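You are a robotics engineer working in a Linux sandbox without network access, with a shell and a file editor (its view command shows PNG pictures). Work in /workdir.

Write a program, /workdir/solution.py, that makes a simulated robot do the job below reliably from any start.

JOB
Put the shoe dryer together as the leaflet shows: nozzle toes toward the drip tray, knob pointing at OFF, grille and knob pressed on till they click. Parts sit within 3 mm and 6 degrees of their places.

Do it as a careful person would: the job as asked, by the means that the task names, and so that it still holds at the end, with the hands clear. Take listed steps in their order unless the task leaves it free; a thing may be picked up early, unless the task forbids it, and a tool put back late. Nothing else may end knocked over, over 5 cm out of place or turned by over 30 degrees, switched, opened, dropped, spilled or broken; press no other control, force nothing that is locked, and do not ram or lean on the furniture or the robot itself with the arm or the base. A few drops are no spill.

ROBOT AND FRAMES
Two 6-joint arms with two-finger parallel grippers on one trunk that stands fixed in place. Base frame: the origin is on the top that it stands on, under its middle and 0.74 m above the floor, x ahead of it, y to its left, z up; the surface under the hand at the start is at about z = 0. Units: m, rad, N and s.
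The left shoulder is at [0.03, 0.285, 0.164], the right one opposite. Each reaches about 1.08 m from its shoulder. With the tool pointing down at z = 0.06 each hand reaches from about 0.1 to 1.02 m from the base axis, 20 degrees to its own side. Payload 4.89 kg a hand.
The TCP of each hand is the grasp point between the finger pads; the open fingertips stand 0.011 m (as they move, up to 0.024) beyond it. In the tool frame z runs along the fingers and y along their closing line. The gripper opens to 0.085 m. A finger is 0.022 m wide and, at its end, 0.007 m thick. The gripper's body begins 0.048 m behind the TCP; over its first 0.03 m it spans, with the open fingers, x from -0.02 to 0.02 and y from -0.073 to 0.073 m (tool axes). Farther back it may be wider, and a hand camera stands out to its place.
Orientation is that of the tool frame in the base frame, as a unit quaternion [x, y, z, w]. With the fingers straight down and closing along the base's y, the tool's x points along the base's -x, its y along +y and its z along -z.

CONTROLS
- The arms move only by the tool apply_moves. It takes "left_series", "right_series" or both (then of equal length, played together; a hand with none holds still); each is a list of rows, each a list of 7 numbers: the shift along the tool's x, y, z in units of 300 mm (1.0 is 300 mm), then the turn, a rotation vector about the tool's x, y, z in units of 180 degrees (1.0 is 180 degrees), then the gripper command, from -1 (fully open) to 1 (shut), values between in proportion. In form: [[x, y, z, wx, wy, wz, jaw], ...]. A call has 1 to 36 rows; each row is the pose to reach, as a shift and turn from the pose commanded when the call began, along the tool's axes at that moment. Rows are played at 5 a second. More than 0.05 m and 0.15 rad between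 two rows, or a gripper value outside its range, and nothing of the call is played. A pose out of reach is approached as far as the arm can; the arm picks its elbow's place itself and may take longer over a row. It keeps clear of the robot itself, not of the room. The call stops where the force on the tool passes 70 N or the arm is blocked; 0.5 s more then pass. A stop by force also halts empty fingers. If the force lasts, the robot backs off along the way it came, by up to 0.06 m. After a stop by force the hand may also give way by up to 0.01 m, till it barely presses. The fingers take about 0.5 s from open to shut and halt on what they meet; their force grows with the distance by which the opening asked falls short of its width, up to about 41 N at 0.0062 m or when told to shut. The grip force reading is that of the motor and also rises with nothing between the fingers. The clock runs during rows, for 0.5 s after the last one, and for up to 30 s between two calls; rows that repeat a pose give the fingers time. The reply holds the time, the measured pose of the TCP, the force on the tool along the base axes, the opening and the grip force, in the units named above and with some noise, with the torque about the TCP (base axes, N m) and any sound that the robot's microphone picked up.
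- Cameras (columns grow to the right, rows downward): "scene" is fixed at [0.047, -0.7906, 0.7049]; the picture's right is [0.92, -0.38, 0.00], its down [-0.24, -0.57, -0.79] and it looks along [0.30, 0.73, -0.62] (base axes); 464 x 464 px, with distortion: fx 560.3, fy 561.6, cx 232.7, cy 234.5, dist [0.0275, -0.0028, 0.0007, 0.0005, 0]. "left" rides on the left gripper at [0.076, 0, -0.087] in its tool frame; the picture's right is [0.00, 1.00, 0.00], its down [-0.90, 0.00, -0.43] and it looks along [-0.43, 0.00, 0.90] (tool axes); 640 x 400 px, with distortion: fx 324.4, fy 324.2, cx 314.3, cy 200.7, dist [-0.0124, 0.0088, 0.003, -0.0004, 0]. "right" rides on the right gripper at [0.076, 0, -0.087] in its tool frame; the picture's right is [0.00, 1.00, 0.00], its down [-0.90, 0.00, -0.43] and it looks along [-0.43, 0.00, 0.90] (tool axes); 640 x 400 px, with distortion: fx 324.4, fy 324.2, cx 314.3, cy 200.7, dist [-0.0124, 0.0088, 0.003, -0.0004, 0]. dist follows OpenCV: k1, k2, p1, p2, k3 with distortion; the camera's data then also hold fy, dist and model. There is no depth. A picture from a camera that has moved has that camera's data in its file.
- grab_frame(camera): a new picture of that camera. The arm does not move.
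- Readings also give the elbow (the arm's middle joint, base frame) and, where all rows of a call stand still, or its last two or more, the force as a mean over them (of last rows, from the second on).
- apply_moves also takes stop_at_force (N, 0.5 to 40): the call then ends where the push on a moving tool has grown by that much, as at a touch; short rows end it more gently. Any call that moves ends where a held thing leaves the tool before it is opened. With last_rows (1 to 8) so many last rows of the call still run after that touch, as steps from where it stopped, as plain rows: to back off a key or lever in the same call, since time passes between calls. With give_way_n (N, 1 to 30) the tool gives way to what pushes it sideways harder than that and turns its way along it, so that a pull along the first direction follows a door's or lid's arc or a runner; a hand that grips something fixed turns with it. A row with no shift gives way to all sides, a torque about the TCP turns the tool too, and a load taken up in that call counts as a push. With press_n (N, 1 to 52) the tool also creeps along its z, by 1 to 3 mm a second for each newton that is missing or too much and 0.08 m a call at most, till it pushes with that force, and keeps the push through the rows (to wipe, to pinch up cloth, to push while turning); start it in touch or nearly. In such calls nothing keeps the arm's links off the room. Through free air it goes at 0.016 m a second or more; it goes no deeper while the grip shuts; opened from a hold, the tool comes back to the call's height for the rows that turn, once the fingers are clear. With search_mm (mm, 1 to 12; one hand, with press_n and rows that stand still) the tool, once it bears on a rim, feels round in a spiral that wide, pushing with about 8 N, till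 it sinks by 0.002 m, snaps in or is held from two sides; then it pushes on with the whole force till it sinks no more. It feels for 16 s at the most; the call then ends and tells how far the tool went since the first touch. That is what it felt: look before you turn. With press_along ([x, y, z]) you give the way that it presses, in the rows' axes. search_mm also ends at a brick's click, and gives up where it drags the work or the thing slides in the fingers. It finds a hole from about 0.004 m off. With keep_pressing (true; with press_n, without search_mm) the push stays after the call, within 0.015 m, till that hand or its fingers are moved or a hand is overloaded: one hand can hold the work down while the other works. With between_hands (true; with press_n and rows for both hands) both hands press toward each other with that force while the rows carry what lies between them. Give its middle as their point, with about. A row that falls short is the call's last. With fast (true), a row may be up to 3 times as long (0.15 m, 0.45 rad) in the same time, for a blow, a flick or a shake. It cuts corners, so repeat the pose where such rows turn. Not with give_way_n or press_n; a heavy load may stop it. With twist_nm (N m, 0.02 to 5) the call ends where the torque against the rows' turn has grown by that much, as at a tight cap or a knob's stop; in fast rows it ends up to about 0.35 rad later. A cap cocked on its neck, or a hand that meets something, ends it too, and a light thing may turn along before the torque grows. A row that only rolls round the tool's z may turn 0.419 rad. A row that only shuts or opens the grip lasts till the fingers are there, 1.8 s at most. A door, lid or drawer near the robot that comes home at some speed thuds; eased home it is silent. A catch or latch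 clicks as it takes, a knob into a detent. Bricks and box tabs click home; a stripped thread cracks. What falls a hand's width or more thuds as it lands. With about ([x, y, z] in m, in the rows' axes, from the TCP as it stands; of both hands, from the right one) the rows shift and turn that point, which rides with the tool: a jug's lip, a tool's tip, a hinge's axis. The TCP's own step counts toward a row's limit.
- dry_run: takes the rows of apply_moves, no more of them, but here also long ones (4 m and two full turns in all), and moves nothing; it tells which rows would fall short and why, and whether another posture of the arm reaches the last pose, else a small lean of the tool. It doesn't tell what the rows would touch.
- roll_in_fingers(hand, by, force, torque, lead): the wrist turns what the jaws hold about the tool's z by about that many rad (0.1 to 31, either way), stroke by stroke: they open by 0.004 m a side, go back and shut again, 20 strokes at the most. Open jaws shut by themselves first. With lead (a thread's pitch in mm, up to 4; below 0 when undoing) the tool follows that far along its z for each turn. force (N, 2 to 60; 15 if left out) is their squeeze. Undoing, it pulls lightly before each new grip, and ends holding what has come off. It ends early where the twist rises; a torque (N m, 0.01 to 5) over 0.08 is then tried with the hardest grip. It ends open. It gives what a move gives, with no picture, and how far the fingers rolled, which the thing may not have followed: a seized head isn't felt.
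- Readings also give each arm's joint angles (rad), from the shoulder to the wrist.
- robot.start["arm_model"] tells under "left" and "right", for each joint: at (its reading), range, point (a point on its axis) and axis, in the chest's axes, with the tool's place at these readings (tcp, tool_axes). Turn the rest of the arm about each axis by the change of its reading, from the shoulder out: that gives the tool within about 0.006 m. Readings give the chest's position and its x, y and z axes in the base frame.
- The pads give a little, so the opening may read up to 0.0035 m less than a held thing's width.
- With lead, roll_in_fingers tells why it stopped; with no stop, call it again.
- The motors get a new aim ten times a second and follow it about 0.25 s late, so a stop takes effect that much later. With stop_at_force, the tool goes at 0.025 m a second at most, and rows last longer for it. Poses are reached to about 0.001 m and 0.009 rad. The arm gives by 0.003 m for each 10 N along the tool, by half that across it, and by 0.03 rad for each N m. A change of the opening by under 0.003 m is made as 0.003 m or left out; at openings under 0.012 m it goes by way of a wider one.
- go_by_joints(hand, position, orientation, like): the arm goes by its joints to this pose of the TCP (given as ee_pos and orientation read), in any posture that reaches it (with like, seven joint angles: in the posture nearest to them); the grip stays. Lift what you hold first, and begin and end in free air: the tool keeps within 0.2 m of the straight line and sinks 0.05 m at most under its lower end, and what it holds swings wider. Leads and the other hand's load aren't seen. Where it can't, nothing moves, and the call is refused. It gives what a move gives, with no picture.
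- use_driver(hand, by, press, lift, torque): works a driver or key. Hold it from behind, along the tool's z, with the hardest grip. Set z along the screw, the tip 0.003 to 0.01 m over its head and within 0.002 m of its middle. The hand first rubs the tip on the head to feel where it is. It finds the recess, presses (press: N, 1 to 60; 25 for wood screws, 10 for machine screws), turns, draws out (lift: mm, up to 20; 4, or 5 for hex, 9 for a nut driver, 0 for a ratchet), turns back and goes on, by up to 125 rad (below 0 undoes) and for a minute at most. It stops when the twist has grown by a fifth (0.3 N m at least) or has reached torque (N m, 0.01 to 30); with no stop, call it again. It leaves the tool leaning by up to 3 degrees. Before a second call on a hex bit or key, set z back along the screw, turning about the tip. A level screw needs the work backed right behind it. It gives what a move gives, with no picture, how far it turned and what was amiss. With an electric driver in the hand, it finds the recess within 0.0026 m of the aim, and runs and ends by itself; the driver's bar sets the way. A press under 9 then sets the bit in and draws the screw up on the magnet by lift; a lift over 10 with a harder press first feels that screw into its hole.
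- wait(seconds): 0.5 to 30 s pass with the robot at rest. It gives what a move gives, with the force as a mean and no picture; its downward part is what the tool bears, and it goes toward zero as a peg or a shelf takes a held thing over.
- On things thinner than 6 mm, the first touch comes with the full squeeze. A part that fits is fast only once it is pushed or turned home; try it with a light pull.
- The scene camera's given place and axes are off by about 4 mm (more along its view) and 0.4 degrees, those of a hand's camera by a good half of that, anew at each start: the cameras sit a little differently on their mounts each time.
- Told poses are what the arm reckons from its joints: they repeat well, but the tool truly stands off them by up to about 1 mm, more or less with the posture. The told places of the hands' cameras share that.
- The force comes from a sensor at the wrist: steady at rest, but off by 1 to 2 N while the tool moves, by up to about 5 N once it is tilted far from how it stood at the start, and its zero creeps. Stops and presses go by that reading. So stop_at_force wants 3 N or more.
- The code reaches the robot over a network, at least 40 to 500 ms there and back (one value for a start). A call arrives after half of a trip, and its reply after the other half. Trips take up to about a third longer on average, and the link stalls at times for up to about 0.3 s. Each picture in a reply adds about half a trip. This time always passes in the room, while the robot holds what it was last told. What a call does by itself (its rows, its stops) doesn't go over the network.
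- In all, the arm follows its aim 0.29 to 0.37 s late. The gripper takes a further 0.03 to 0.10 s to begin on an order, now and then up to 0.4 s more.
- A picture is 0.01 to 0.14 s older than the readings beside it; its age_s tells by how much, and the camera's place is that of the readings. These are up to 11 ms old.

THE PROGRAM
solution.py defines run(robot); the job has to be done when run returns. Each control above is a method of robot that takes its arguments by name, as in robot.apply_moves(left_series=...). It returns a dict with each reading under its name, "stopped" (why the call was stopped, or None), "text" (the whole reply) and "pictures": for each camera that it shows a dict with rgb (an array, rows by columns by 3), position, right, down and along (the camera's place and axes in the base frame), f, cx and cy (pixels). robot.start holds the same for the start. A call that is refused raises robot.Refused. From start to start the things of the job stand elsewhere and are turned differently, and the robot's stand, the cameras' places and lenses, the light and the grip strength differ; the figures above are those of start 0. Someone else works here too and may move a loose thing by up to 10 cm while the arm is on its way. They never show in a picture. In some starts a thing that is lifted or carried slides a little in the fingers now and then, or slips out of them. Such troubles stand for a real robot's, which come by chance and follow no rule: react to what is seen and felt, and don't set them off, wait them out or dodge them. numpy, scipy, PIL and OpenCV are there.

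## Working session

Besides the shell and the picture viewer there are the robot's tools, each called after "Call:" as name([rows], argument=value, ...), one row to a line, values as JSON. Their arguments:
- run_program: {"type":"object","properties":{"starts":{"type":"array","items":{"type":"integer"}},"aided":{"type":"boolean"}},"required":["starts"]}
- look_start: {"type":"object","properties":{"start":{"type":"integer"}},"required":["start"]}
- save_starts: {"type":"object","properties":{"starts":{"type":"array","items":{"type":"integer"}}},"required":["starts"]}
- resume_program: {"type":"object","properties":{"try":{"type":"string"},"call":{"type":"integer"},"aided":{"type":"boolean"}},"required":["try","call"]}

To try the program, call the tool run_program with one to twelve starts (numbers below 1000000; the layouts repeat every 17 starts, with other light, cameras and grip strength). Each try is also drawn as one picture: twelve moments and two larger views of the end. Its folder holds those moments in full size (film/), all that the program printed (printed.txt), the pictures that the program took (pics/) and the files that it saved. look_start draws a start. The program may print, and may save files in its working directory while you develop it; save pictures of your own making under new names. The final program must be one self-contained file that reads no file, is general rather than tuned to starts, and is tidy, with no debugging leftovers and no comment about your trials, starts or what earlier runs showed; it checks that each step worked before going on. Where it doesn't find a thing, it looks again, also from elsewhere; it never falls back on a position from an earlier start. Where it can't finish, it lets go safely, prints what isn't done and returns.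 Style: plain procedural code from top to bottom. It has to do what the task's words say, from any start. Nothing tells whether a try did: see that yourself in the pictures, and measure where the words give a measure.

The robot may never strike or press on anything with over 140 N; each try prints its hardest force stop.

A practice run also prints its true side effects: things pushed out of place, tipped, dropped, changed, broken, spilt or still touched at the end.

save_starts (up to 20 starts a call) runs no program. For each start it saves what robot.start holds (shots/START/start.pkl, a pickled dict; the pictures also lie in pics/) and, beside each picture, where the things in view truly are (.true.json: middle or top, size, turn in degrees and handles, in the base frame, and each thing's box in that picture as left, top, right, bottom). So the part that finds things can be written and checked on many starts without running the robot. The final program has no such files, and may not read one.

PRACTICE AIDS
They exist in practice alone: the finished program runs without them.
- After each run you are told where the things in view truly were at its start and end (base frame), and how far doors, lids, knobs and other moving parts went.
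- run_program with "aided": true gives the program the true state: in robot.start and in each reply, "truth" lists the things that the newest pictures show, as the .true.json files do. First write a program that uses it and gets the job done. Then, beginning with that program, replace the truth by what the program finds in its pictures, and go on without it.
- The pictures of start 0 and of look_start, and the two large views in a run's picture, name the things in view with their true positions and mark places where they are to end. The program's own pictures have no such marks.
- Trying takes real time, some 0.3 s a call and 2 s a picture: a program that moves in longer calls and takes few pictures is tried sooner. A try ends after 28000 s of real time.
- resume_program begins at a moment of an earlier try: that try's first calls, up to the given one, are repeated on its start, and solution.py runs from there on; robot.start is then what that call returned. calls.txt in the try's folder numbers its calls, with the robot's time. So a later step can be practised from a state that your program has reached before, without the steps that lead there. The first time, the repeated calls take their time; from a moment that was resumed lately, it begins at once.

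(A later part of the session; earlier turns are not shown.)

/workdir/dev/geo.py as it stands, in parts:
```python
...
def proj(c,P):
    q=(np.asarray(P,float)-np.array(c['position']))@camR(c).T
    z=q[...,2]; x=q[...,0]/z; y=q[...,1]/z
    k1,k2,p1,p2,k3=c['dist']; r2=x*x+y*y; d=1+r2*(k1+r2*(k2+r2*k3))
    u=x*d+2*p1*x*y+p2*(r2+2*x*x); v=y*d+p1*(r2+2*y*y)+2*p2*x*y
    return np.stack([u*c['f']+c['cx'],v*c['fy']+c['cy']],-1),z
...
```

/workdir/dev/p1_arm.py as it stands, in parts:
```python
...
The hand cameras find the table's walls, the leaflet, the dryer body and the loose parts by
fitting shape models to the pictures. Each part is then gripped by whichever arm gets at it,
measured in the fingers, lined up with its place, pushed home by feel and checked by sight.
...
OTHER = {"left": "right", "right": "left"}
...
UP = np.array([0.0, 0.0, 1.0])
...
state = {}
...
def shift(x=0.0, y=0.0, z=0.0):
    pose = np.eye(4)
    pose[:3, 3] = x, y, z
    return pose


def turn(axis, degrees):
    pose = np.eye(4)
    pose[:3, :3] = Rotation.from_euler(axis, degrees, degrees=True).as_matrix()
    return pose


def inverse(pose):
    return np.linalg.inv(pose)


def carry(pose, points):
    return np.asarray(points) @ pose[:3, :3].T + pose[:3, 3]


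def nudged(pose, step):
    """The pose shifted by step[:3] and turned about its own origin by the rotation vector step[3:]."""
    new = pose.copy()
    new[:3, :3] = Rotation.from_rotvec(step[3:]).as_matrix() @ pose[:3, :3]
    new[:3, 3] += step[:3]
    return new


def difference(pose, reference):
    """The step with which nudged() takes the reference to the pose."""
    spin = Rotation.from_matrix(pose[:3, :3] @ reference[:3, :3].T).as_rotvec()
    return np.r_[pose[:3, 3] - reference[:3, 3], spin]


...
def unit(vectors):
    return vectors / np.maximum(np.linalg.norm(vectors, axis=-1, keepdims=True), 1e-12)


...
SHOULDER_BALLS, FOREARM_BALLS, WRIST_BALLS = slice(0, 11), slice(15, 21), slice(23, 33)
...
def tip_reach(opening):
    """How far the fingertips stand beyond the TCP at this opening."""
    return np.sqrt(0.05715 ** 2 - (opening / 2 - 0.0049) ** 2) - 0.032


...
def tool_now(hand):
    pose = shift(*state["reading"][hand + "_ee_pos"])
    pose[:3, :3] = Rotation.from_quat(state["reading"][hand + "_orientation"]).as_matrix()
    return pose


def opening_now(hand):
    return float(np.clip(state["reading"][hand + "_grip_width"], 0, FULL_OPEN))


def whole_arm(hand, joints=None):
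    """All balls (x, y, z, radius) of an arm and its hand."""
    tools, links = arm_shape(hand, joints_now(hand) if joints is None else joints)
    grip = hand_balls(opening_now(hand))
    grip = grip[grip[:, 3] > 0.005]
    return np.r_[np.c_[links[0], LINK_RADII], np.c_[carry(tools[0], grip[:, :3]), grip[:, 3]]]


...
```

```bash
cd /workdir && cat > dev/p2_fit.py <<'E'

# ---------------------------------------------------------------- shape models

TONES = {"dark": (-0.33, -0.33, -0.33), "light": (0.33, 0.33, 0.33), "pale": (-0.6, 0.0, 1.0), "grey": (-1.0, 0.0, 0.5),
         "blue": (-0.7, 0.0, 0.7), "red": (0.7, -0.7, 0.0), "green": (-0.7, 0.8, 0.0), "any": (0.0, 0.0, 0.0)}


def ring(half_x, half_y, z, rounding=0.0, x=0.0, y=0.0, facets=4):
    """A rounded rectangle, counterclockwise seen from above."""
    points = []
    for corner, (sx, sy) in enumerate(((1, 1), (-1, 1), (-1, -1), (1, -1))):
        for angle in np.linspace(0, np.pi / 2, facets + 1 if rounding else 1) + corner * np.pi / 2:
            points.append((x + sx * (half_x - rounding) + rounding * np.cos(angle),
                           y + sy * (half_y - rounding) + rounding * np.sin(angle), z))
    return np.array(points)


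def circle(radius, z, x=0.0, y=0.0, facets=36):
    angles = np.arange(facets) * 2 * np.pi / facets
    return np.c_[x + radius * np.cos(angles), y + radius * np.sin(angles), np.full(facets, z)]


def prism(lower, top, tone, creases=False):
    return lower, np.c_[lower[:, :2], np.full(len(lower), top)], tone, creases


def build_model(solids, marks=()):
    """Solids are convex (lower ring, upper ring, tone, whether the upper rim shows as a crease).

    Marks are (ring, tone) on upward faces. The model lists their edges, each with the normals
    of the two faces that meet in it, and the planes that bound each solid.
    """
    edges, hulls = [], []
    for index, (lower, upper, tone, creases) in enumerate(solids):
        lower_next, upper_next = np.roll(lower, -1, 0), np.roll(upper, -1, 0)
        sides = unit(np.cross(upper_next - lower, upper - lower_next))
        caps = unit(np.array([-np.cross(lower, lower_next).sum(0), np.cross(upper, upper_next).sum(0)]))
        normals = np.r_[sides, caps]
        hulls.append(np.c_[normals, (np.r_[lower, upper] @ normals.T).max(0)])
        for k in range(len(lower)):
            edges += [(lower[k], lower_next[k], sides[k], caps[0], TONES[tone], (index, 0, 0)),
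                      (upper[k], upper_next[k], sides[k], caps[1], TONES[tone], (index, creases, 0)),
                      (lower[k], upper[k], sides[k], sides[k - 1], TONES[tone], (index, 0, 0))]
    for points, tone in marks:
        for a, b in zip(points, np.roll(points, -1, 0)):
            edges.append((a, b, unit(np.cross(b - a, UP)), UP, TONES[tone], (-1, 0, 1)))
    model = dict(zip(("from", "to", "side", "cap", "tone", "role"), np.array(edges, float).transpose(1, 0, 2)))
    width = max(len(hull) for hull in hulls)
    model["hulls"] = np.array([np.r_[hull, np.repeat(hull[:1], width - len(hull), 0)] for hull in hulls])
    model["solid tones"] = np.array([TONES[solid[2]] for solid in solids])
    model["rings"] = [np.r_[solid[0], solid[1]] for solid in solids]
    model["corners"] = np.concatenate(model["rings"])
    model["middle"] = (model["corners"].min(0) + model["corners"].max(0)) / 2
    model["half"] = np.ptp(model["corners"], axis=0) / 2
    return model


def pierce(model, eye, points):
    """Where the rays from the eye (at 0) to the points (at 1) enter each solid; inf where they miss it."""
    hulls = model["hulls"]
    slope = np.tensordot(points - eye, hulls[..., :3], (1, 2))
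    slope[np.abs(slope) < 1e-12] = 1e-12
    reach = (hulls[..., 3] - hulls[..., :3] @ eye) / slope
    enter = np.where(slope < 0, reach, 0).max(-1)
    return np.where(enter < np.where(slope > 0, reach, np.inf).min(-1), enter, np.inf)


def outline(model, eye, spacing):
    """Points on the model's edges that show from the eye: place, direction, outward way, tone and edge number."""
    ray = eye - (model["from"] + model["to"]) / 2
    side, cap = (model["side"] * ray).sum(1) > 0, (model["cap"] * ray).sum(1) > 0
    owner, crease, mark = model["role"].T
    chosen = np.flatnonzero(np.where(mark > 0, cap, (side != cap) | (side & cap & (crease > 0))))
    ends = np.cumsum(np.linalg.norm(model["to"][chosen] - model["from"][chosen], axis=1))
    stations = np.arange(spacing / 2, ends[-1], spacing)
    slot = np.searchsorted(ends, stations)
    edge = chosen[slot]
    direction = unit(model["to"][edge] - model["from"][edge])
    points = model["to"][edge] - direction * (ends[slot] - stations)[:, None]
    across = unit(np.cross(direction, points - eye))
    outward = model["side"][edge] + model["cap"][edge] * (side != cap)[edge, None] * (mark[edge, None] == 0)
    outward = across * np.sign((across * outward).sum(1))[:, None]
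    enter = pierce(model, eye, points + 0.0005 * outward)
    rim = ((side != cap) & (mark == 0))[edge]
    alike = (model["tone"][edge, None] == model["solid tones"]).all(-1) & rim[:, None]
    foreign = owner[edge, None] != np.arange(len(model["hulls"]))
    keep = ~(foreign & ((enter < 0.99) | (alike & np.isfinite(enter)))).any(1)
    tones = model["tone"][edge] * (rim | (mark[edge] > 0))[:, None]
    return points[keep], direction[keep], outward[keep], tones[keep], edge[keep]


# ---------------------------------------------------------------- pictures

def camera_pose(view):
    return view["tool"] @ state["mount"][view["hand"]]


def project(view, points, camera=None):
    """Pixels and depths of points."""
    camera = camera_pose(view) if camera is None else camera
    local = (points - camera[:3, 3]) @ camera[:3, :3]
    depth = local[..., 2]
    x, y = np.moveaxis(np.clip(local[..., :2] / np.maximum(depth, 1e-3)[..., None], -3, 3), -1, 0)
    k1, k2, p1, p2, k3 = view["dist"]
    r2 = np.minimum(x * x + y * y, 2.0)
    gain = 1 + r2 * (k1 + r2 * (k2 + r2 * k3))
    u = x * gain + 2 * p1 * x * y + p2 * (r2 + 2 * x * x)
    v = y * gain + p1 * (r2 + 2 * y * y) + 2 * p2 * x * y
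    return np.stack([u * view["f"] + view["cx"], v * view["fy"] + view["cy"]], -1), depth


def sample(image, pixels):
    """The image's values at a two-dimensional array of pixel places."""
    return cv2.remap(image, pixels.astype(np.float32), None, cv2.INTER_LINEAR, borderMode=cv2.BORDER_REPLICATE)


def in_sight(view, points, others=()):
    """Which points lie in the picture with neither the robot nor one of the other things in front of them."""
    pixels, depth = project(view, points)
    rows, columns = view["cover"].shape
    u, v = np.moveaxis(np.round(pixels).astype(int), -1, 0)
    clear = (u > 3) & (v > 3) & (u < columns - 4) & (v < rows - 4) & (depth > 0.02)
    clear &= depth < view["cover"][np.clip(v, 0, rows - 1), np.clip(u, 0, columns - 1)]
    return clear & ~hidden(camera_pose(view)[:3, 3], points, others)


def hidden(eye, points, others):
    """Which points have one of the things between them and the eye."""
    covered = np.zeros(len(points), bool)
    rays = unit(points - eye)
    for thing in others:
        model, back = MODELS[thing["kind"]], inverse(thing["pose"])
        towards = carry(thing["pose"], model["middle"]) - eye
        near = np.flatnonzero(towards @ towards - (rays @ towards) ** 2 < model["half"] @ model["half"])
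        if len(near):
            covered[near] |= (pierce(model, carry(back, eye), carry(back, points[near])) < 0.99).any(1)
    return covered


def finger_shapes(opening):
    """Corner points of convex pieces that cover the fingers, in the tool frame."""
    half, tip = opening / 2, tip_reach(opening)
    pieces = []
    for side in (1, -1):
        for wide, inner, outer, back, front in ((0.0115, 0.0, 0.008, 0.04, 0.0), (0.01, 0.006, 0.016, 0.05, 0.006),
                                                (0.015, 0.004, 0.036, 0.06, 0.036), (0.021, -0.004, 0.045, 0.075, 0.043)):
            pieces.append(np.array([(x, side * (half + y), tip - z)
                                    for x in (-wide, wide) for y in (inner, outer) for z in (back, front)]))
    return pieces


def make_view(hand, picture):
    """A picture with its camera's data, the tool's pose and the depth at which the robot covers each pixel."""
    told = shift(*picture["position"])
    told[:3, :3] = Rotation.from_matrix(np.array([picture[k] for k in ("right", "down", "along")]).T).as_matrix()
    if hand not in state["told mount"]:
        state["told mount"][hand] = state["mount"][hand] = inverse(tool_now(hand)) @ told
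    view = {key: picture[key] for key in ("f", "fy", "cx", "cy", "dist")}
    view.update(hand=hand, tool=told @ inverse(state["told mount"][hand]), opening=opening_now(hand))
    view["image"] = cv2.GaussianBlur(np.asarray(picture["rgb"], np.float32), (0, 0), 0.6)
    cover = np.full(view["image"].shape[:2], np.inf, np.float32)
    mast = [(-0.27 * z, 0, 0.1 + z, 0.026) for z in np.arange(0, 0.8, 0.025)]
    mast += [(x, 0, 0.103, 0.03) for x in np.arange(-0.1, 0.07, 0.02)] + [(0, 0, z, 0.053) for z in (0.015, 0.06)]
    feet = [(0.06, y, z, 0.07) for y in (0.42, -0.42) for z in np.arange(0.02, 0.2, 0.03)]
    balls = np.r_[mast, feet, whole_arm(hand)[:WRIST_BALLS.start], whole_arm(OTHER[hand])]
    shell = unit(np.array([(x, y, z) for x in (-1, 0, 1) for y in (-1, 0, 1) for z in (-1, 0, 1) if x or y or z]))
    pixels, depths = project(view, balls[:, None, :3] + 1.05 * balls[:, 3:, None] * shell)
    for k in np.argsort(-depths.mean(1)):
        if depths[k].min() > 0.02:
            cv2.fillConvexPoly(cover, cv2.convexHull(pixels[k].astype(np.int32)), float(depths[k].mean()))
    fingers = np.zeros(cover.shape, np.uint8)
    for piece in finger_shapes(view["opening"]):
        pixels = project(view, carry(view["tool"], piece))[0]
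        cv2.fillConvexPoly(fingers, cv2.convexHull(np.round(pixels).astype(np.int32)), 1)
    rim = 7 if hand in state["calibrated"] else 25
    cover[cv2.dilate(fingers, np.ones((rim, rim), np.uint8)) > 0] = 0
    view["cover"] = cover
    return view


def take_view(hand):
    view = make_view(hand, state["robot"].grab_frame(camera=hand)["pictures"][hand])
    state["views"].append(view)
    return view


# ---------------------------------------------------------------- fitting models to edges

def edge_profiles(view, model, pose, others, span):
    """For each visible edge point, how well an edge of the right tone shows at each offset across it."""
    camera = camera_pose(view)
    eye = carry(inverse(pose), camera[:3, 3])
    distance = np.linalg.norm(eye - model["middle"])
    spacing = max(2.5 * distance / view["f"], np.linalg.norm(model["half"]) / 45)
    local, direction, outward, tones, edge = outline(model, eye, spacing)
    points = carry(pose, local)
    keep = np.ones(len(points), bool) if others is None else in_sight(view, points, others)
    found = {"all": len(points), "points": points[keep], "local": local[keep], "edge": edge[keep]}
    if keep.sum() < 6:
        return None
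    points, tones = points[keep], tones[keep]
    pixels, depth = project(view, points)
    tangent = unit(project(view, points + 1e-4 * direction[keep] @ pose[:3, :3].T)[0] - pixels)
    normal = tangent[:, ::-1] * [1, -1]
    away = project(view, points + 1e-4 * outward[keep] @ pose[:3, :3].T)[0] - pixels
    normal *= np.where((normal * away).sum(1) < 0, -1, 1)[:, None]
    offsets = np.arange(-span - 2, span + 2.1, 0.5)
    line = pixels[:, None] + offsets[:, None] * normal[:, None]
    colours = sum(sample(view["image"], line + k * tangent[:, None]) for k in (-1.2, 0, 1.2)) / 3
    steep = np.linalg.norm(colours[:, 5:-3] - colours[:, 3:-5], axis=-1)
    logs = np.log(colours + 8)
    tone = np.einsum("nsc,nc->ns", logs[:, :-8] - logs[:, 8:], tones)
    tone = np.where(tones.any(1)[:, None], tone, 0.5 * np.linalg.norm(logs[:, :-8] - logs[:, 8:], axis=-1))
    before, here, after = steep[:, :-2], steep[:, 1:-1], steep[:, 2:]
    peak = (here > before) & (here >= after)
    found["offsets"] = offsets[5:-5] + 0.25 * (before - after) / np.minimum(before - 2 * here + after, -1e-6) * peak
    clear = np.clip(tone[:, 1:-1] / 0.12 - 0.25, 0, 1) * np.clip(here / 4 - 0.4, 0, 1)
    found["merit"] = peak * clear * np.sqrt(here / (here.max(1, keepdims=True) + 1e-6))
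    scaled = (pixels - [view["cx"], view["cy"]]) / view["f"]
    pull = np.c_[normal, -(normal * scaled).sum(1)] @ camera[:3, :3].T * (view["f"] / depth)[:, None]
    found.update(pixels=pixels, normal=normal, slope=np.c_[pull, np.cross(points - pose[:3, 3], pull)])
    return found


def fit_model(views, model, pose, spread, others=(), spans=(7, 4, 3), anchor=None):
    """Moves the model onto the edges in the views.

    spread is how far (shifts and turns, base axes) the pose may be from the anchor, by default the
    given pose. The result has the pose, the share of the visible edge points that lie on an edge
    (support), the share of the points that are visible (seen), and the pose's information matrix.
    """
    anchor = pose if anchor is None else anchor
    prior = np.diag(1 / np.square(spread)) if np.ndim(spread) == 1 else np.linalg.inv(spread)
    result = {"pose": pose, "support": 0.0, "seen": 0.0, "information": np.zeros((6, 6)), "each": [None] * len(views)}
    for span in spans:
        profiles = [edge_profiles(view, model, pose, others, span) for view in views]
        used = [found for found in profiles if found]
        if not used:
            return result
        offsets, merit, slope = (np.concatenate([found[key] for found in used]) for key in ("offsets", "merit", "slope"))
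        rows, step, lag = np.arange(len(slope)), np.zeros(6), difference(pose, anchor)
        for width in np.geomspace(0.6 * span, max(0.6, 0.15 * span), 7):
            miss = offsets - (slope @ step)[:, None]
            best = np.argmax(merit / (1 + (miss / width) ** 2), 1)
            miss = miss[rows, best]
            weight = merit[rows, best] / (1 + (miss / width) ** 2) ** 2
            information = slope.T @ (slope * weight[:, None]) / max(width, 0.8) ** 2
            pull = slope.T @ (weight * miss) / max(width, 0.8) ** 2
            step += np.linalg.solve(information + prior, pull - prior @ (lag + step))
        pose = nudged(pose, step)
    good = (np.abs(miss) < 1.3) & (merit[rows, best] > 0.25)
    cuts = np.cumsum([len(found["slope"]) for found in used])[:-1]
    for found, hits, place, share in zip(used, *(np.split(x, cuts) for x in (good, offsets[rows, best], weight))):
        found.update(good=hits, place=place, weight=share)
    result.update(pose=pose, support=good.mean(), information=information, each=profiles,
                  seen=max(len(found["slope"]) / found["all"] for found in used))
    return result

E
cat > dev/vlib.py <<'E'
import pickle,glob,time,sys
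for f in ('p1_arm','p2_fit'): exec(open(f'/workdir/dev/{f}.py').read())
def reset(): state.update({'mount':{},'told mount':{},'calibrated':set(),'views':[],'far wall':.69,'left wall':.54})
def load(path):
    d=pickle.load(open(path,'rb')); reset(); V=[]
    for c in d['pics']:
        state['reading']=c['reading']; v=make_view(c['hand'],c); v.update(tag=c['tag'],rgb=c['rgb'],truth=c['truth'],reading=c['reading']); V.append(v)
    return V,d['truth']
def loadpk(path):
    c=pickle.load(open(path,'rb')); h=c['hand']; r=dict(pickle.load(open('/workdir/shots/0/start.pkl','rb')))
    for k in('ee_pos','orientation','grip_width','joint angles'): r[h+'_'+k]=c[k]
    r[OTHER[h]+'_joint angles']=[-2.5,-.5,0,1,1,1.5,0]
    state['reading']=r; v=make_view(h,c); v['rgb']=c['rgb']; v['tag']=path.split('/')[-1]; return v
KIND={'dryer body':'body','fan wheel':'wheel','charcoal filter':'filter','drip tray':'tray','air tube':'tube','shoe nozzle':'nozzle','fan grille':'grille','timer knob':'knob','dryer leaflet':'leaflet'}
def true_pose(t):
    k=KIND[t['name']]; P=shift(*t['centre'][:2])@turn('z',t['yaw'])
    if k=='body': P=P@shift(y=.03)
    if k=='nozzle': P=P@shift(y=.014)
    if k=='filter' and t['tilt']: P=P@shift(z=.007)@turn('y',90)@shift(z=-.027)
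    return P
def draw(view,found,scale=3,size=None,gam=.7):
    px=found['pixels']; lo=np.maximum(px.min(0)-12,0).astype(int); hi=np.minimum(px.max(0)+12,[639,399]).astype(int)
    if size: scale=size/max(hi-lo)
    im=(255*(view['rgb'][lo[1]:hi[1],lo[0]:hi[0],::-1]/255.)**gam).astype('u1'); im=cv2.resize(im,None,fx=scale,fy=scale,interpolation=cv2.INTER_CUBIC)
    for p,g in zip(px,found['good']):
        cv2.circle(im,tuple(map(int,np.round(((p-lo+.5)*scale-.5)*16))),14,(0,255,0) if g else (0,0,255),-1,cv2.LINE_AA,4)
    if size: o=np.zeros((size,size,3),'u1'); o[:im.shape[0],:im.shape[1]]=im[:size,:size]; im=o
    return im
def sheet(ims,cols,name='a'):
    H=max(i.shape[0] for i in ims);W=max(i.shape[1] for i in ims)
    o=np.zeros((H*((len(ims)+cols-1)//cols),W*cols,3),np.uint8)
    for k,i in enumerate(ims): o[k//cols*H:k//cols*H+i.shape[0],k%cols*W:k%cols*W+i.shape[1]]=i
    cv2.imwrite('/workdir/pics/'+name+'.png',o)
def measure(make,par,obs,spread,sig=None,rounds=3,spans=(7,4,3),fixed=()):
    """obs: list of [views,pose]; fits dims in par (dict, mm)"""
    keys=[k for k in par if k not in fixed]; p0=dict(par); anchors=[o[1] for o in obs]
    for it in range(rounds):
        m=make({k:v/1000 for k,v in par.items()}); dm=[make({j:(v+(.05 if j==k else 0))/1000 for j,v in par.items()}) for k in keys]
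        A=np.diag([1/(sig or 3)**2]*len(keys)); b=A@np.array([p0[k]-par[k] for k in keys]); res=[]
        for o,an in zip(obs,anchors):
            r=fit_model(o[0],m,o[1],spread,spans=spans,anchor=an); r=fit_model(o[0],m,r['pose'],spread,spans=(3,),anchor=an); o[1]=r['pose']; res.append(r)
            Js,Jp,w,y=[],[],[],[]
            for f in r['each']:
                if not f: continue
                e=f['edge']; t=(np.linalg.norm(f['local']-m['from'][e],axis=1)/np.linalg.norm(m['to'][e]-m['from'][e],axis=1))[:,None]
                Js.append(np.stack([(((d['from'][e]*(1-t)+d['to'][e]*t-f['local'])@o[1][:3,:3].T)*f['slope'][:,:3]).sum(1)/.05 for d in dm],1)); Jp.append(f['slope']); w.append(f['weight']); y.append(f['place'])
            if not Js: continue
            Js,Jp,w,y=map(np.concatenate,(Js,Jp,w,y)); Pr=np.diag(1/np.square(spread)); Hp=np.linalg.inv(Jp.T@(Jp*w[:,None])+Pr); C=Js.T@(Jp*w[:,None])
            A+=Js.T@(Js*w[:,None])-C@Hp@C.T; b+=Js.T@(w*y)-C@Hp@(Jp.T@(w*y)-Pr@difference(o[1],an))
        d=np.linalg.solve(A,b)
        for k,x in zip(keys,d): par[k]+=x
    sd=np.sqrt(np.diag(np.linalg.inv(A)))
    print(' '.join(f'{k}={par[k]:.2f}({s:.2f})' for k,s in zip(keys,sd)),'support',np.mean([r['support'] for r in res]).round(2))
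    return res
E
cat > dev/m_body.py <<'E'
exec(open('/workdir/dev/vlib.py').read())
def make(p):
    S=[prism(ring(p['a'],p['b'],0,p['r']),p['H'],'pale'),prism(ring(p['la'],(p['ly']-.055)/2,0,y=-(p['ly']+.055)/2),p['lh'],'pale')]
    S+=[prism(ring(p['sa'],p['sb'],p['H'],p['sr'],x=s*p['sx'],y=p['sy']),p['sh'],'dark') for s in(1,-1)]
    M=[(ring(p['fa'],p['fb'],p['H'],x=p['fx'],y=p['fy']),'dark'),(circle(p['wr'],p['H'],p['wx'],p['wy']),'dark'),(ring(p['pa'],p['pb'],p['lh'],y=p['py']),'any')]
    return build_model(S,M)
par=dict(a=160,b=60,r=12,H=62,la=150,ly=120,lh=22,sa=14,sb=22,sr=5,sx=120,sy=0,sh=80,fa=7.6,fb=35.6,fx=-70,fy=0,wr=35.5,wx=0,wy=0,pa=131,pb=23.2,py=-90)
reset(); obs=[[[loadpk(f'/workdir/runs/006_start5/body{k:02d}.pkl')],shift(.333,.053)@turn('z',-90)] for k in range(12)]
state['calibrated']={'left'}
res=measure(make,par,obs,[.005,.005,.003,.01,.01,.02],rounds=5,fixed=('a',),sig=5,spans=(10,6,3))
sheet([draw(obs[k][0][0],res[k]['each'][0],2.3,gam=1) for k in(0,9)],1)
for o in obs: print(np.round(difference(o[1],shift(.333,.053)@turn('z',-90))*1000,1))
E
python3 dev/m_body.py
```

```text
b=59.93(0.06) r=11.62(0.27) H=57.07(0.36) la=148.60(0.13) ly=120.24(0.12) lh=21.08(0.33) sa=14.18(0.07) sb=22.37(0.06) sr=5.32(0.24) sx=120.14(0.07) sy=-0.00(0.08) sh=76.10(0.40) fa=7.43(0.04) fb=35.47(0.09) fx=-69.97(0.07) fy=0.04(0.10) wr=35.91(0.03) wx=-0.00(0.08) wy=-0.06(0.07) pa=130.24(0.12) pb=23.83(0.05) py=-89.84(0.09) support 0.98
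[ 0.5 -0.4  0.3  1.   2.6 -2.5]
[-0.3 -0.6  0.3 -1.2  7.5 -1.4]
[ 0.1 -0.5  0.7  0.9  2.7 -2. ]
[ 0.2 -0.3  0.5  1.5  4.8 -2.6]
[ 0.2 -0.7  1.1 -4.   4.3 -0.4]
[ 0.5 -0.5  1.2  0.7  1.5 -2.6]
[ 0.8 -0.5  0.7  0.8 -8.  -0.4]
[ 0.7 -0.3  0.6  0.9 -5.9 -1.6]
[ 0.8 -0.3  0.5  0.9 -9.4 -1.8]
[ 1.3 -0.5  1.1  1.3  0.5 -1.7]
[ 0.1 -0.5  0.6 -6.   6.2 -2.4]
[-0.2 -0.6  1.  -4.8  7.5 -1. ]
```

View /workdir/pics/a.png

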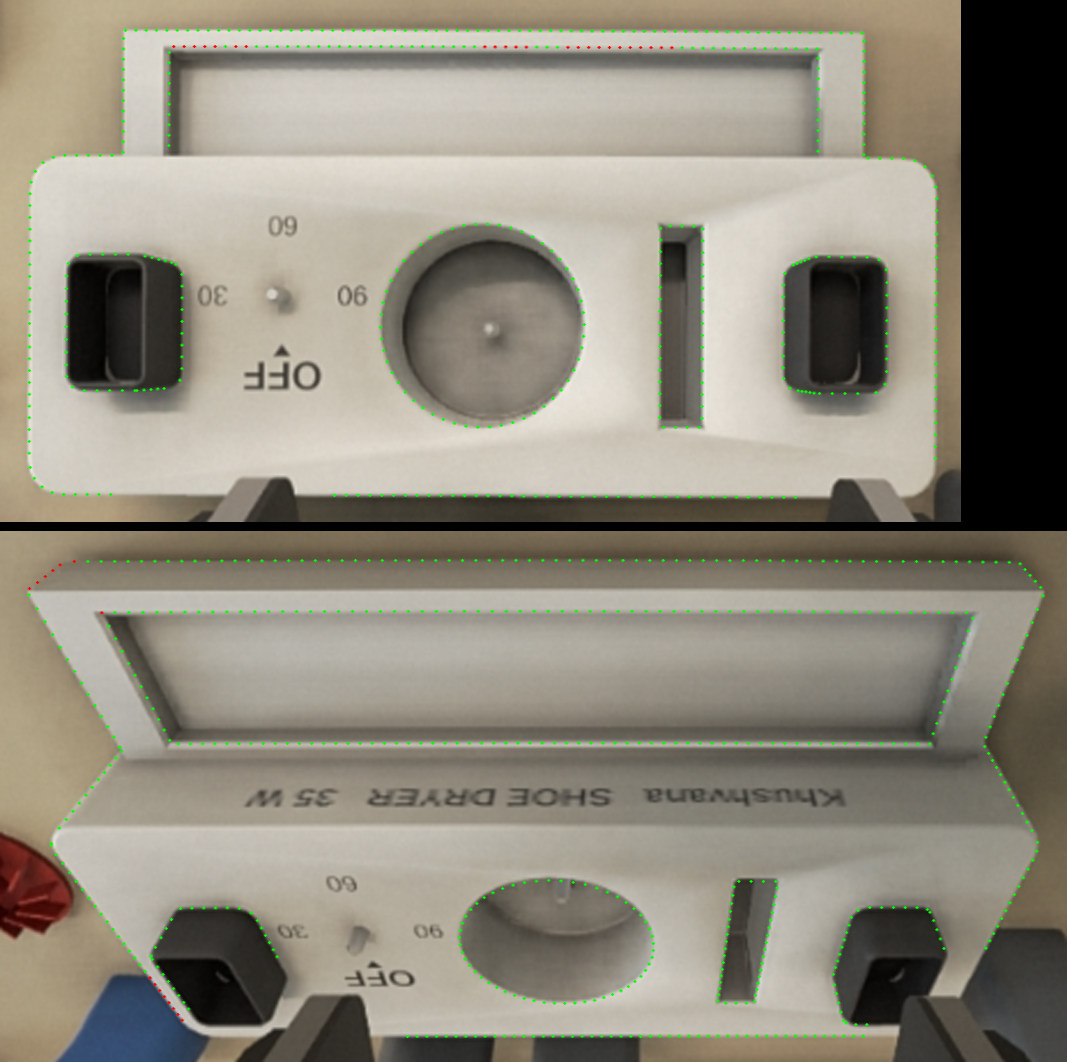

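```bash
cd /workdir
cat > dev/m_body.py <<'E'
exec(open('/workdir/dev/vlib.py').read())
def make(p):
    c=p['c']; R=lambda i,z: ring(p['a']-i,p['b']-i,z,p['r']-i)
    S=[(R(p['cb'],0),R(0,.003),'pale',False),(R(0,.003),R(0,p['H']-c),'pale',False),(R(0,p['H']-c),R(.293*c,p['H']-.293*c),'pale',False),(R(.293*c,p['H']-.293*c),R(c,p['H']),'pale',False),prism(ring(p['la'],(p['ly']-.055)/2,0,y=-(p['ly']+.055)/2),p['lh'],'pale')]
    S+=[prism(ring(p['sa'],p['sb'],p['H'],p['sr'],x=s*p['sx']),p['sh'],'dark') for s in(1,-1)]
    M=[(ring(p['fa'],p['fb'],p['H'],x=p['fx']),'dark'),(circle(p['wr'],p['H']),'dark'),(ring(p['pa'],p['pb'],p['lh'],y=p['py']),'any')]
    return build_model(S,M)
par=dict(a=160,b=60,r=12,H=60,c=2,cb=1,la=149,ly=120,lh=22,sa=14,sb=22,sr=5,sx=120,sh=80,fa=7.6,fb=35.6,fx=-70,wr=35.5,pa=131,pb=23.2,py=-90)
reset(); obs=[[[loadpk(f'/workdir/runs/006_start5/body{k:02d}.pkl')],shift(.333,.053)@turn('z',-90)] for k in range(12)]
res=measure(make,par,obs,[.005,.005,.003,.01,.01,.02],rounds=4,fixed=('sx',),sig=5,spans=(10,6,3))
for f in ['007_start0','008_start3','008_start6','008_start8','008_start12']:
    V,T=load(f'runs/{f}/data.pkl'); P=true_pose([t for t in T if t['name']=='dryer body'][0])
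    obs=[[[v],P] for v in V if v['tag']=='body']
    res=measure(make,dict(par),obs,[.005,.005,.003,.01,.01,.02],rounds=2,fixed=('sx',),sig=2,spans=(10,6,3))
    print(np.round([difference(o[1],P)*1000 for o in obs],1).T)
E
time python3 dev/m_body.py
```

```text
a=159.61(0.12) b=59.72(0.07) r=11.64(0.26) H=57.02(0.35) c=-0.32(0.16) cb=1.00(5.00) la=148.34(0.14) ly=120.02(0.13) lh=21.25(0.33) sa=14.06(0.07) sb=22.30(0.06) sr=5.16(0.25) sh=76.43(0.38) fa=7.42(0.04) fb=35.45(0.09) fx=-69.85(0.06) wr=35.86(0.03) pa=130.05(0.13) pb=23.81(0.05) py=-89.66(0.09) support 0.96
a=159.98(0.19) b=59.86(0.09) r=11.96(0.21) H=58.00(0.49) c=0.12(0.20) cb=1.00(2.00) la=148.68(0.33) ly=120.63(0.28) lh=21.92(0.60) sa=14.07(0.13) sb=22.39(0.08) sr=5.43(0.31) sh=76.80(0.56) fa=7.27(0.06) fb=35.38(0.13) fx=-69.88(0.10) wr=35.82(0.06) pa=130.36(0.27) pb=23.93(1.42) py=-89.80(1.42) support 0.94
[[-1.8 -0.7 -0.1 -0.6 -0.8  0.2 -0.9  1.9]
 [-0.1 -0.6  0.2 -0.8 -0.  -0.9  1.9  0.8]
 [-2.6 -2.9 -2.5 -2.4  5.   4.7  5.1  4.7]
 [-1.7 -1.9  1.  -1.4 -0.1 -3.4  3.1 -1. ]
 [ 3.3  1.   1.5  1.2  6.2  2.7  2.2 -1.2]
 [-5.8 -6.5 -6.6 -6.5 -4.1 -4.1 -4.9 -4.2]]
a=159.84(0.18) b=59.77(0.08) r=11.52(0.23) H=58.20(0.49) c=0.11(0.21) cb=1.00(2.00) la=148.51(0.33) ly=120.45(0.27) lh=22.43(0.59) sa=14.16(0.11) sb=22.44(0.07) sr=5.50(0.29) sh=77.06(0.55) fa=7.40(0.06) fb=35.46(0.13) fx=-69.91(0.09) wr=35.88(0.05) pa=130.24(0.28) pb=23.95(1.42) py=-89.82(1.42) support 0.96
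[[ 3.7  0.1  2.4 -1.3  0.5  2.6 -1.   1.2]
 [-0.3  1.1 -3.9 -2.6 -2.2 -0.6 -0.   1.5]
 [ 1.3  2.1  2.2  2.2  0.2  0.3  0.2  0.2]
 [-4.7 -2.3 -2.   0.7 -1.1  0.6 -2.9 -3.1]
 [-0.7 -4.6  2.4  0.9 -2.2 -0.4 -1.8  2.3]
 [-0.2 -1.2 -1.7 -1.3 -4.8 -4.4 -5.1 -3.4]]
a=159.94(0.24) b=59.95(0.10) r=11.86(0.38) H=57.20(0.81) c=0.13(0.32) cb=1.00(2.00) la=148.78(0.32) ly=120.23(0.21) lh=20.84(0.87) sa=14.02(0.13) sb=22.30(0.08) sr=5.36(0.32) sh=76.00(0.81) fa=7.26(0.06) fb=35.27(0.13) fx=-69.98(0.11) wr=35.79(0.06) pa=130.34(0.26) pb=23.64(0.08) py=-89.65(0.15) support 0.95
[[-0.1  0.7 -2.1 -2.4 -2.3 -0.2 -0.3  1. ]
 [-1.3  1.5 -0.6  1.5 -0.5 -1.7  1.8 -0.3]
 [-0.9 -0.8 -0.8 -0.6  0.7  0.4  0.5  0.1]
 [-3.5  1.3  0.8 -6.5 -4.6 -4.2  6.5 -3.5]
 [-2.7  2.5 -0.4  5.4  1.8 -2.3 -0.5 -2.8]
 [-4.8 -4.  -4.2 -4.5 -1.7 -2.6 -2.5 -2.6]]
a=159.96(0.23) b=59.96(0.09) r=12.09(0.33) H=57.88(0.81) c=0.03(0.32) cb=1.00(2.00) la=148.47(0.31) ly=120.46(0.23) lh=22.42(0.89) sa=14.09(0.12) sb=22.40(0.08) sr=5.50(0.33) sh=76.88(0.81) fa=7.38(0.05) fb=35.40(0.12) fx=-69.99(0.10) wr=35.87(0.06) pa=130.24(0.29) pb=23.60(0.09) py=-89.64(0.17) support 0.89
[[ 0.6  0.5 -0.2 -1.1  3.9  2.3  1.7 -0.3]
 [ 0.5  1.5  0.8  1.1 -0.3  1.7 -1.2 -0.1]
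 [ 0.2  0.1 -0.1 -0.9  1.1  1.7  1.8  0.5]
 [ 3.8  3.6  0.1 -9.5  3.1  3.6  0.4 -8.9]
 [ 0.1  2.  -0.8  9.8 -1.9 -0.8 -2.7  8.1]
 [ 9.9 10.1 10.4  9.1  4.7  5.7  5.1  4. ]]
a=159.99(0.19) b=59.83(0.09) r=11.69(0.22) H=58.22(0.51) c=0.08(0.21) cb=1.00(2.00) la=148.61(0.33) ly=120.49(0.27) lh=22.32(0.59) sa=14.10(0.12) sb=22.41(0.07) sr=5.40(0.29) sh=77.23(0.57) fa=7.32(0.06) fb=35.44(0.13) fx=-69.92(0.10) wr=35.89(0.05) pa=130.29(0.27) pb=23.96(1.42) py=-89.84(1.42) support 0.96
[[ 0.8 -3.3  2.7 -0.  -0.5  1.8 -2.9 -0.7]
 [ 2.8  0.1 -0.4 -3.  -2.4 -0.   0.1  2.3]
 [ 3.3  3.3  3.6  3.4  0.3  0.3  0.5  0.4]
 [ 4.7  1.3 -0.6 -4.1 -0.9  1.2  0.5  2.8]
 [ 1.1  6.  -3.5  4.   1.7 -0.9  3.8  2.5]
 [ 7.   7.7  7.4  8.8  7.8  7.   5.9  6.3]]
real	0m10.390s
user	0m6.667s
sys	0m0.323s
```

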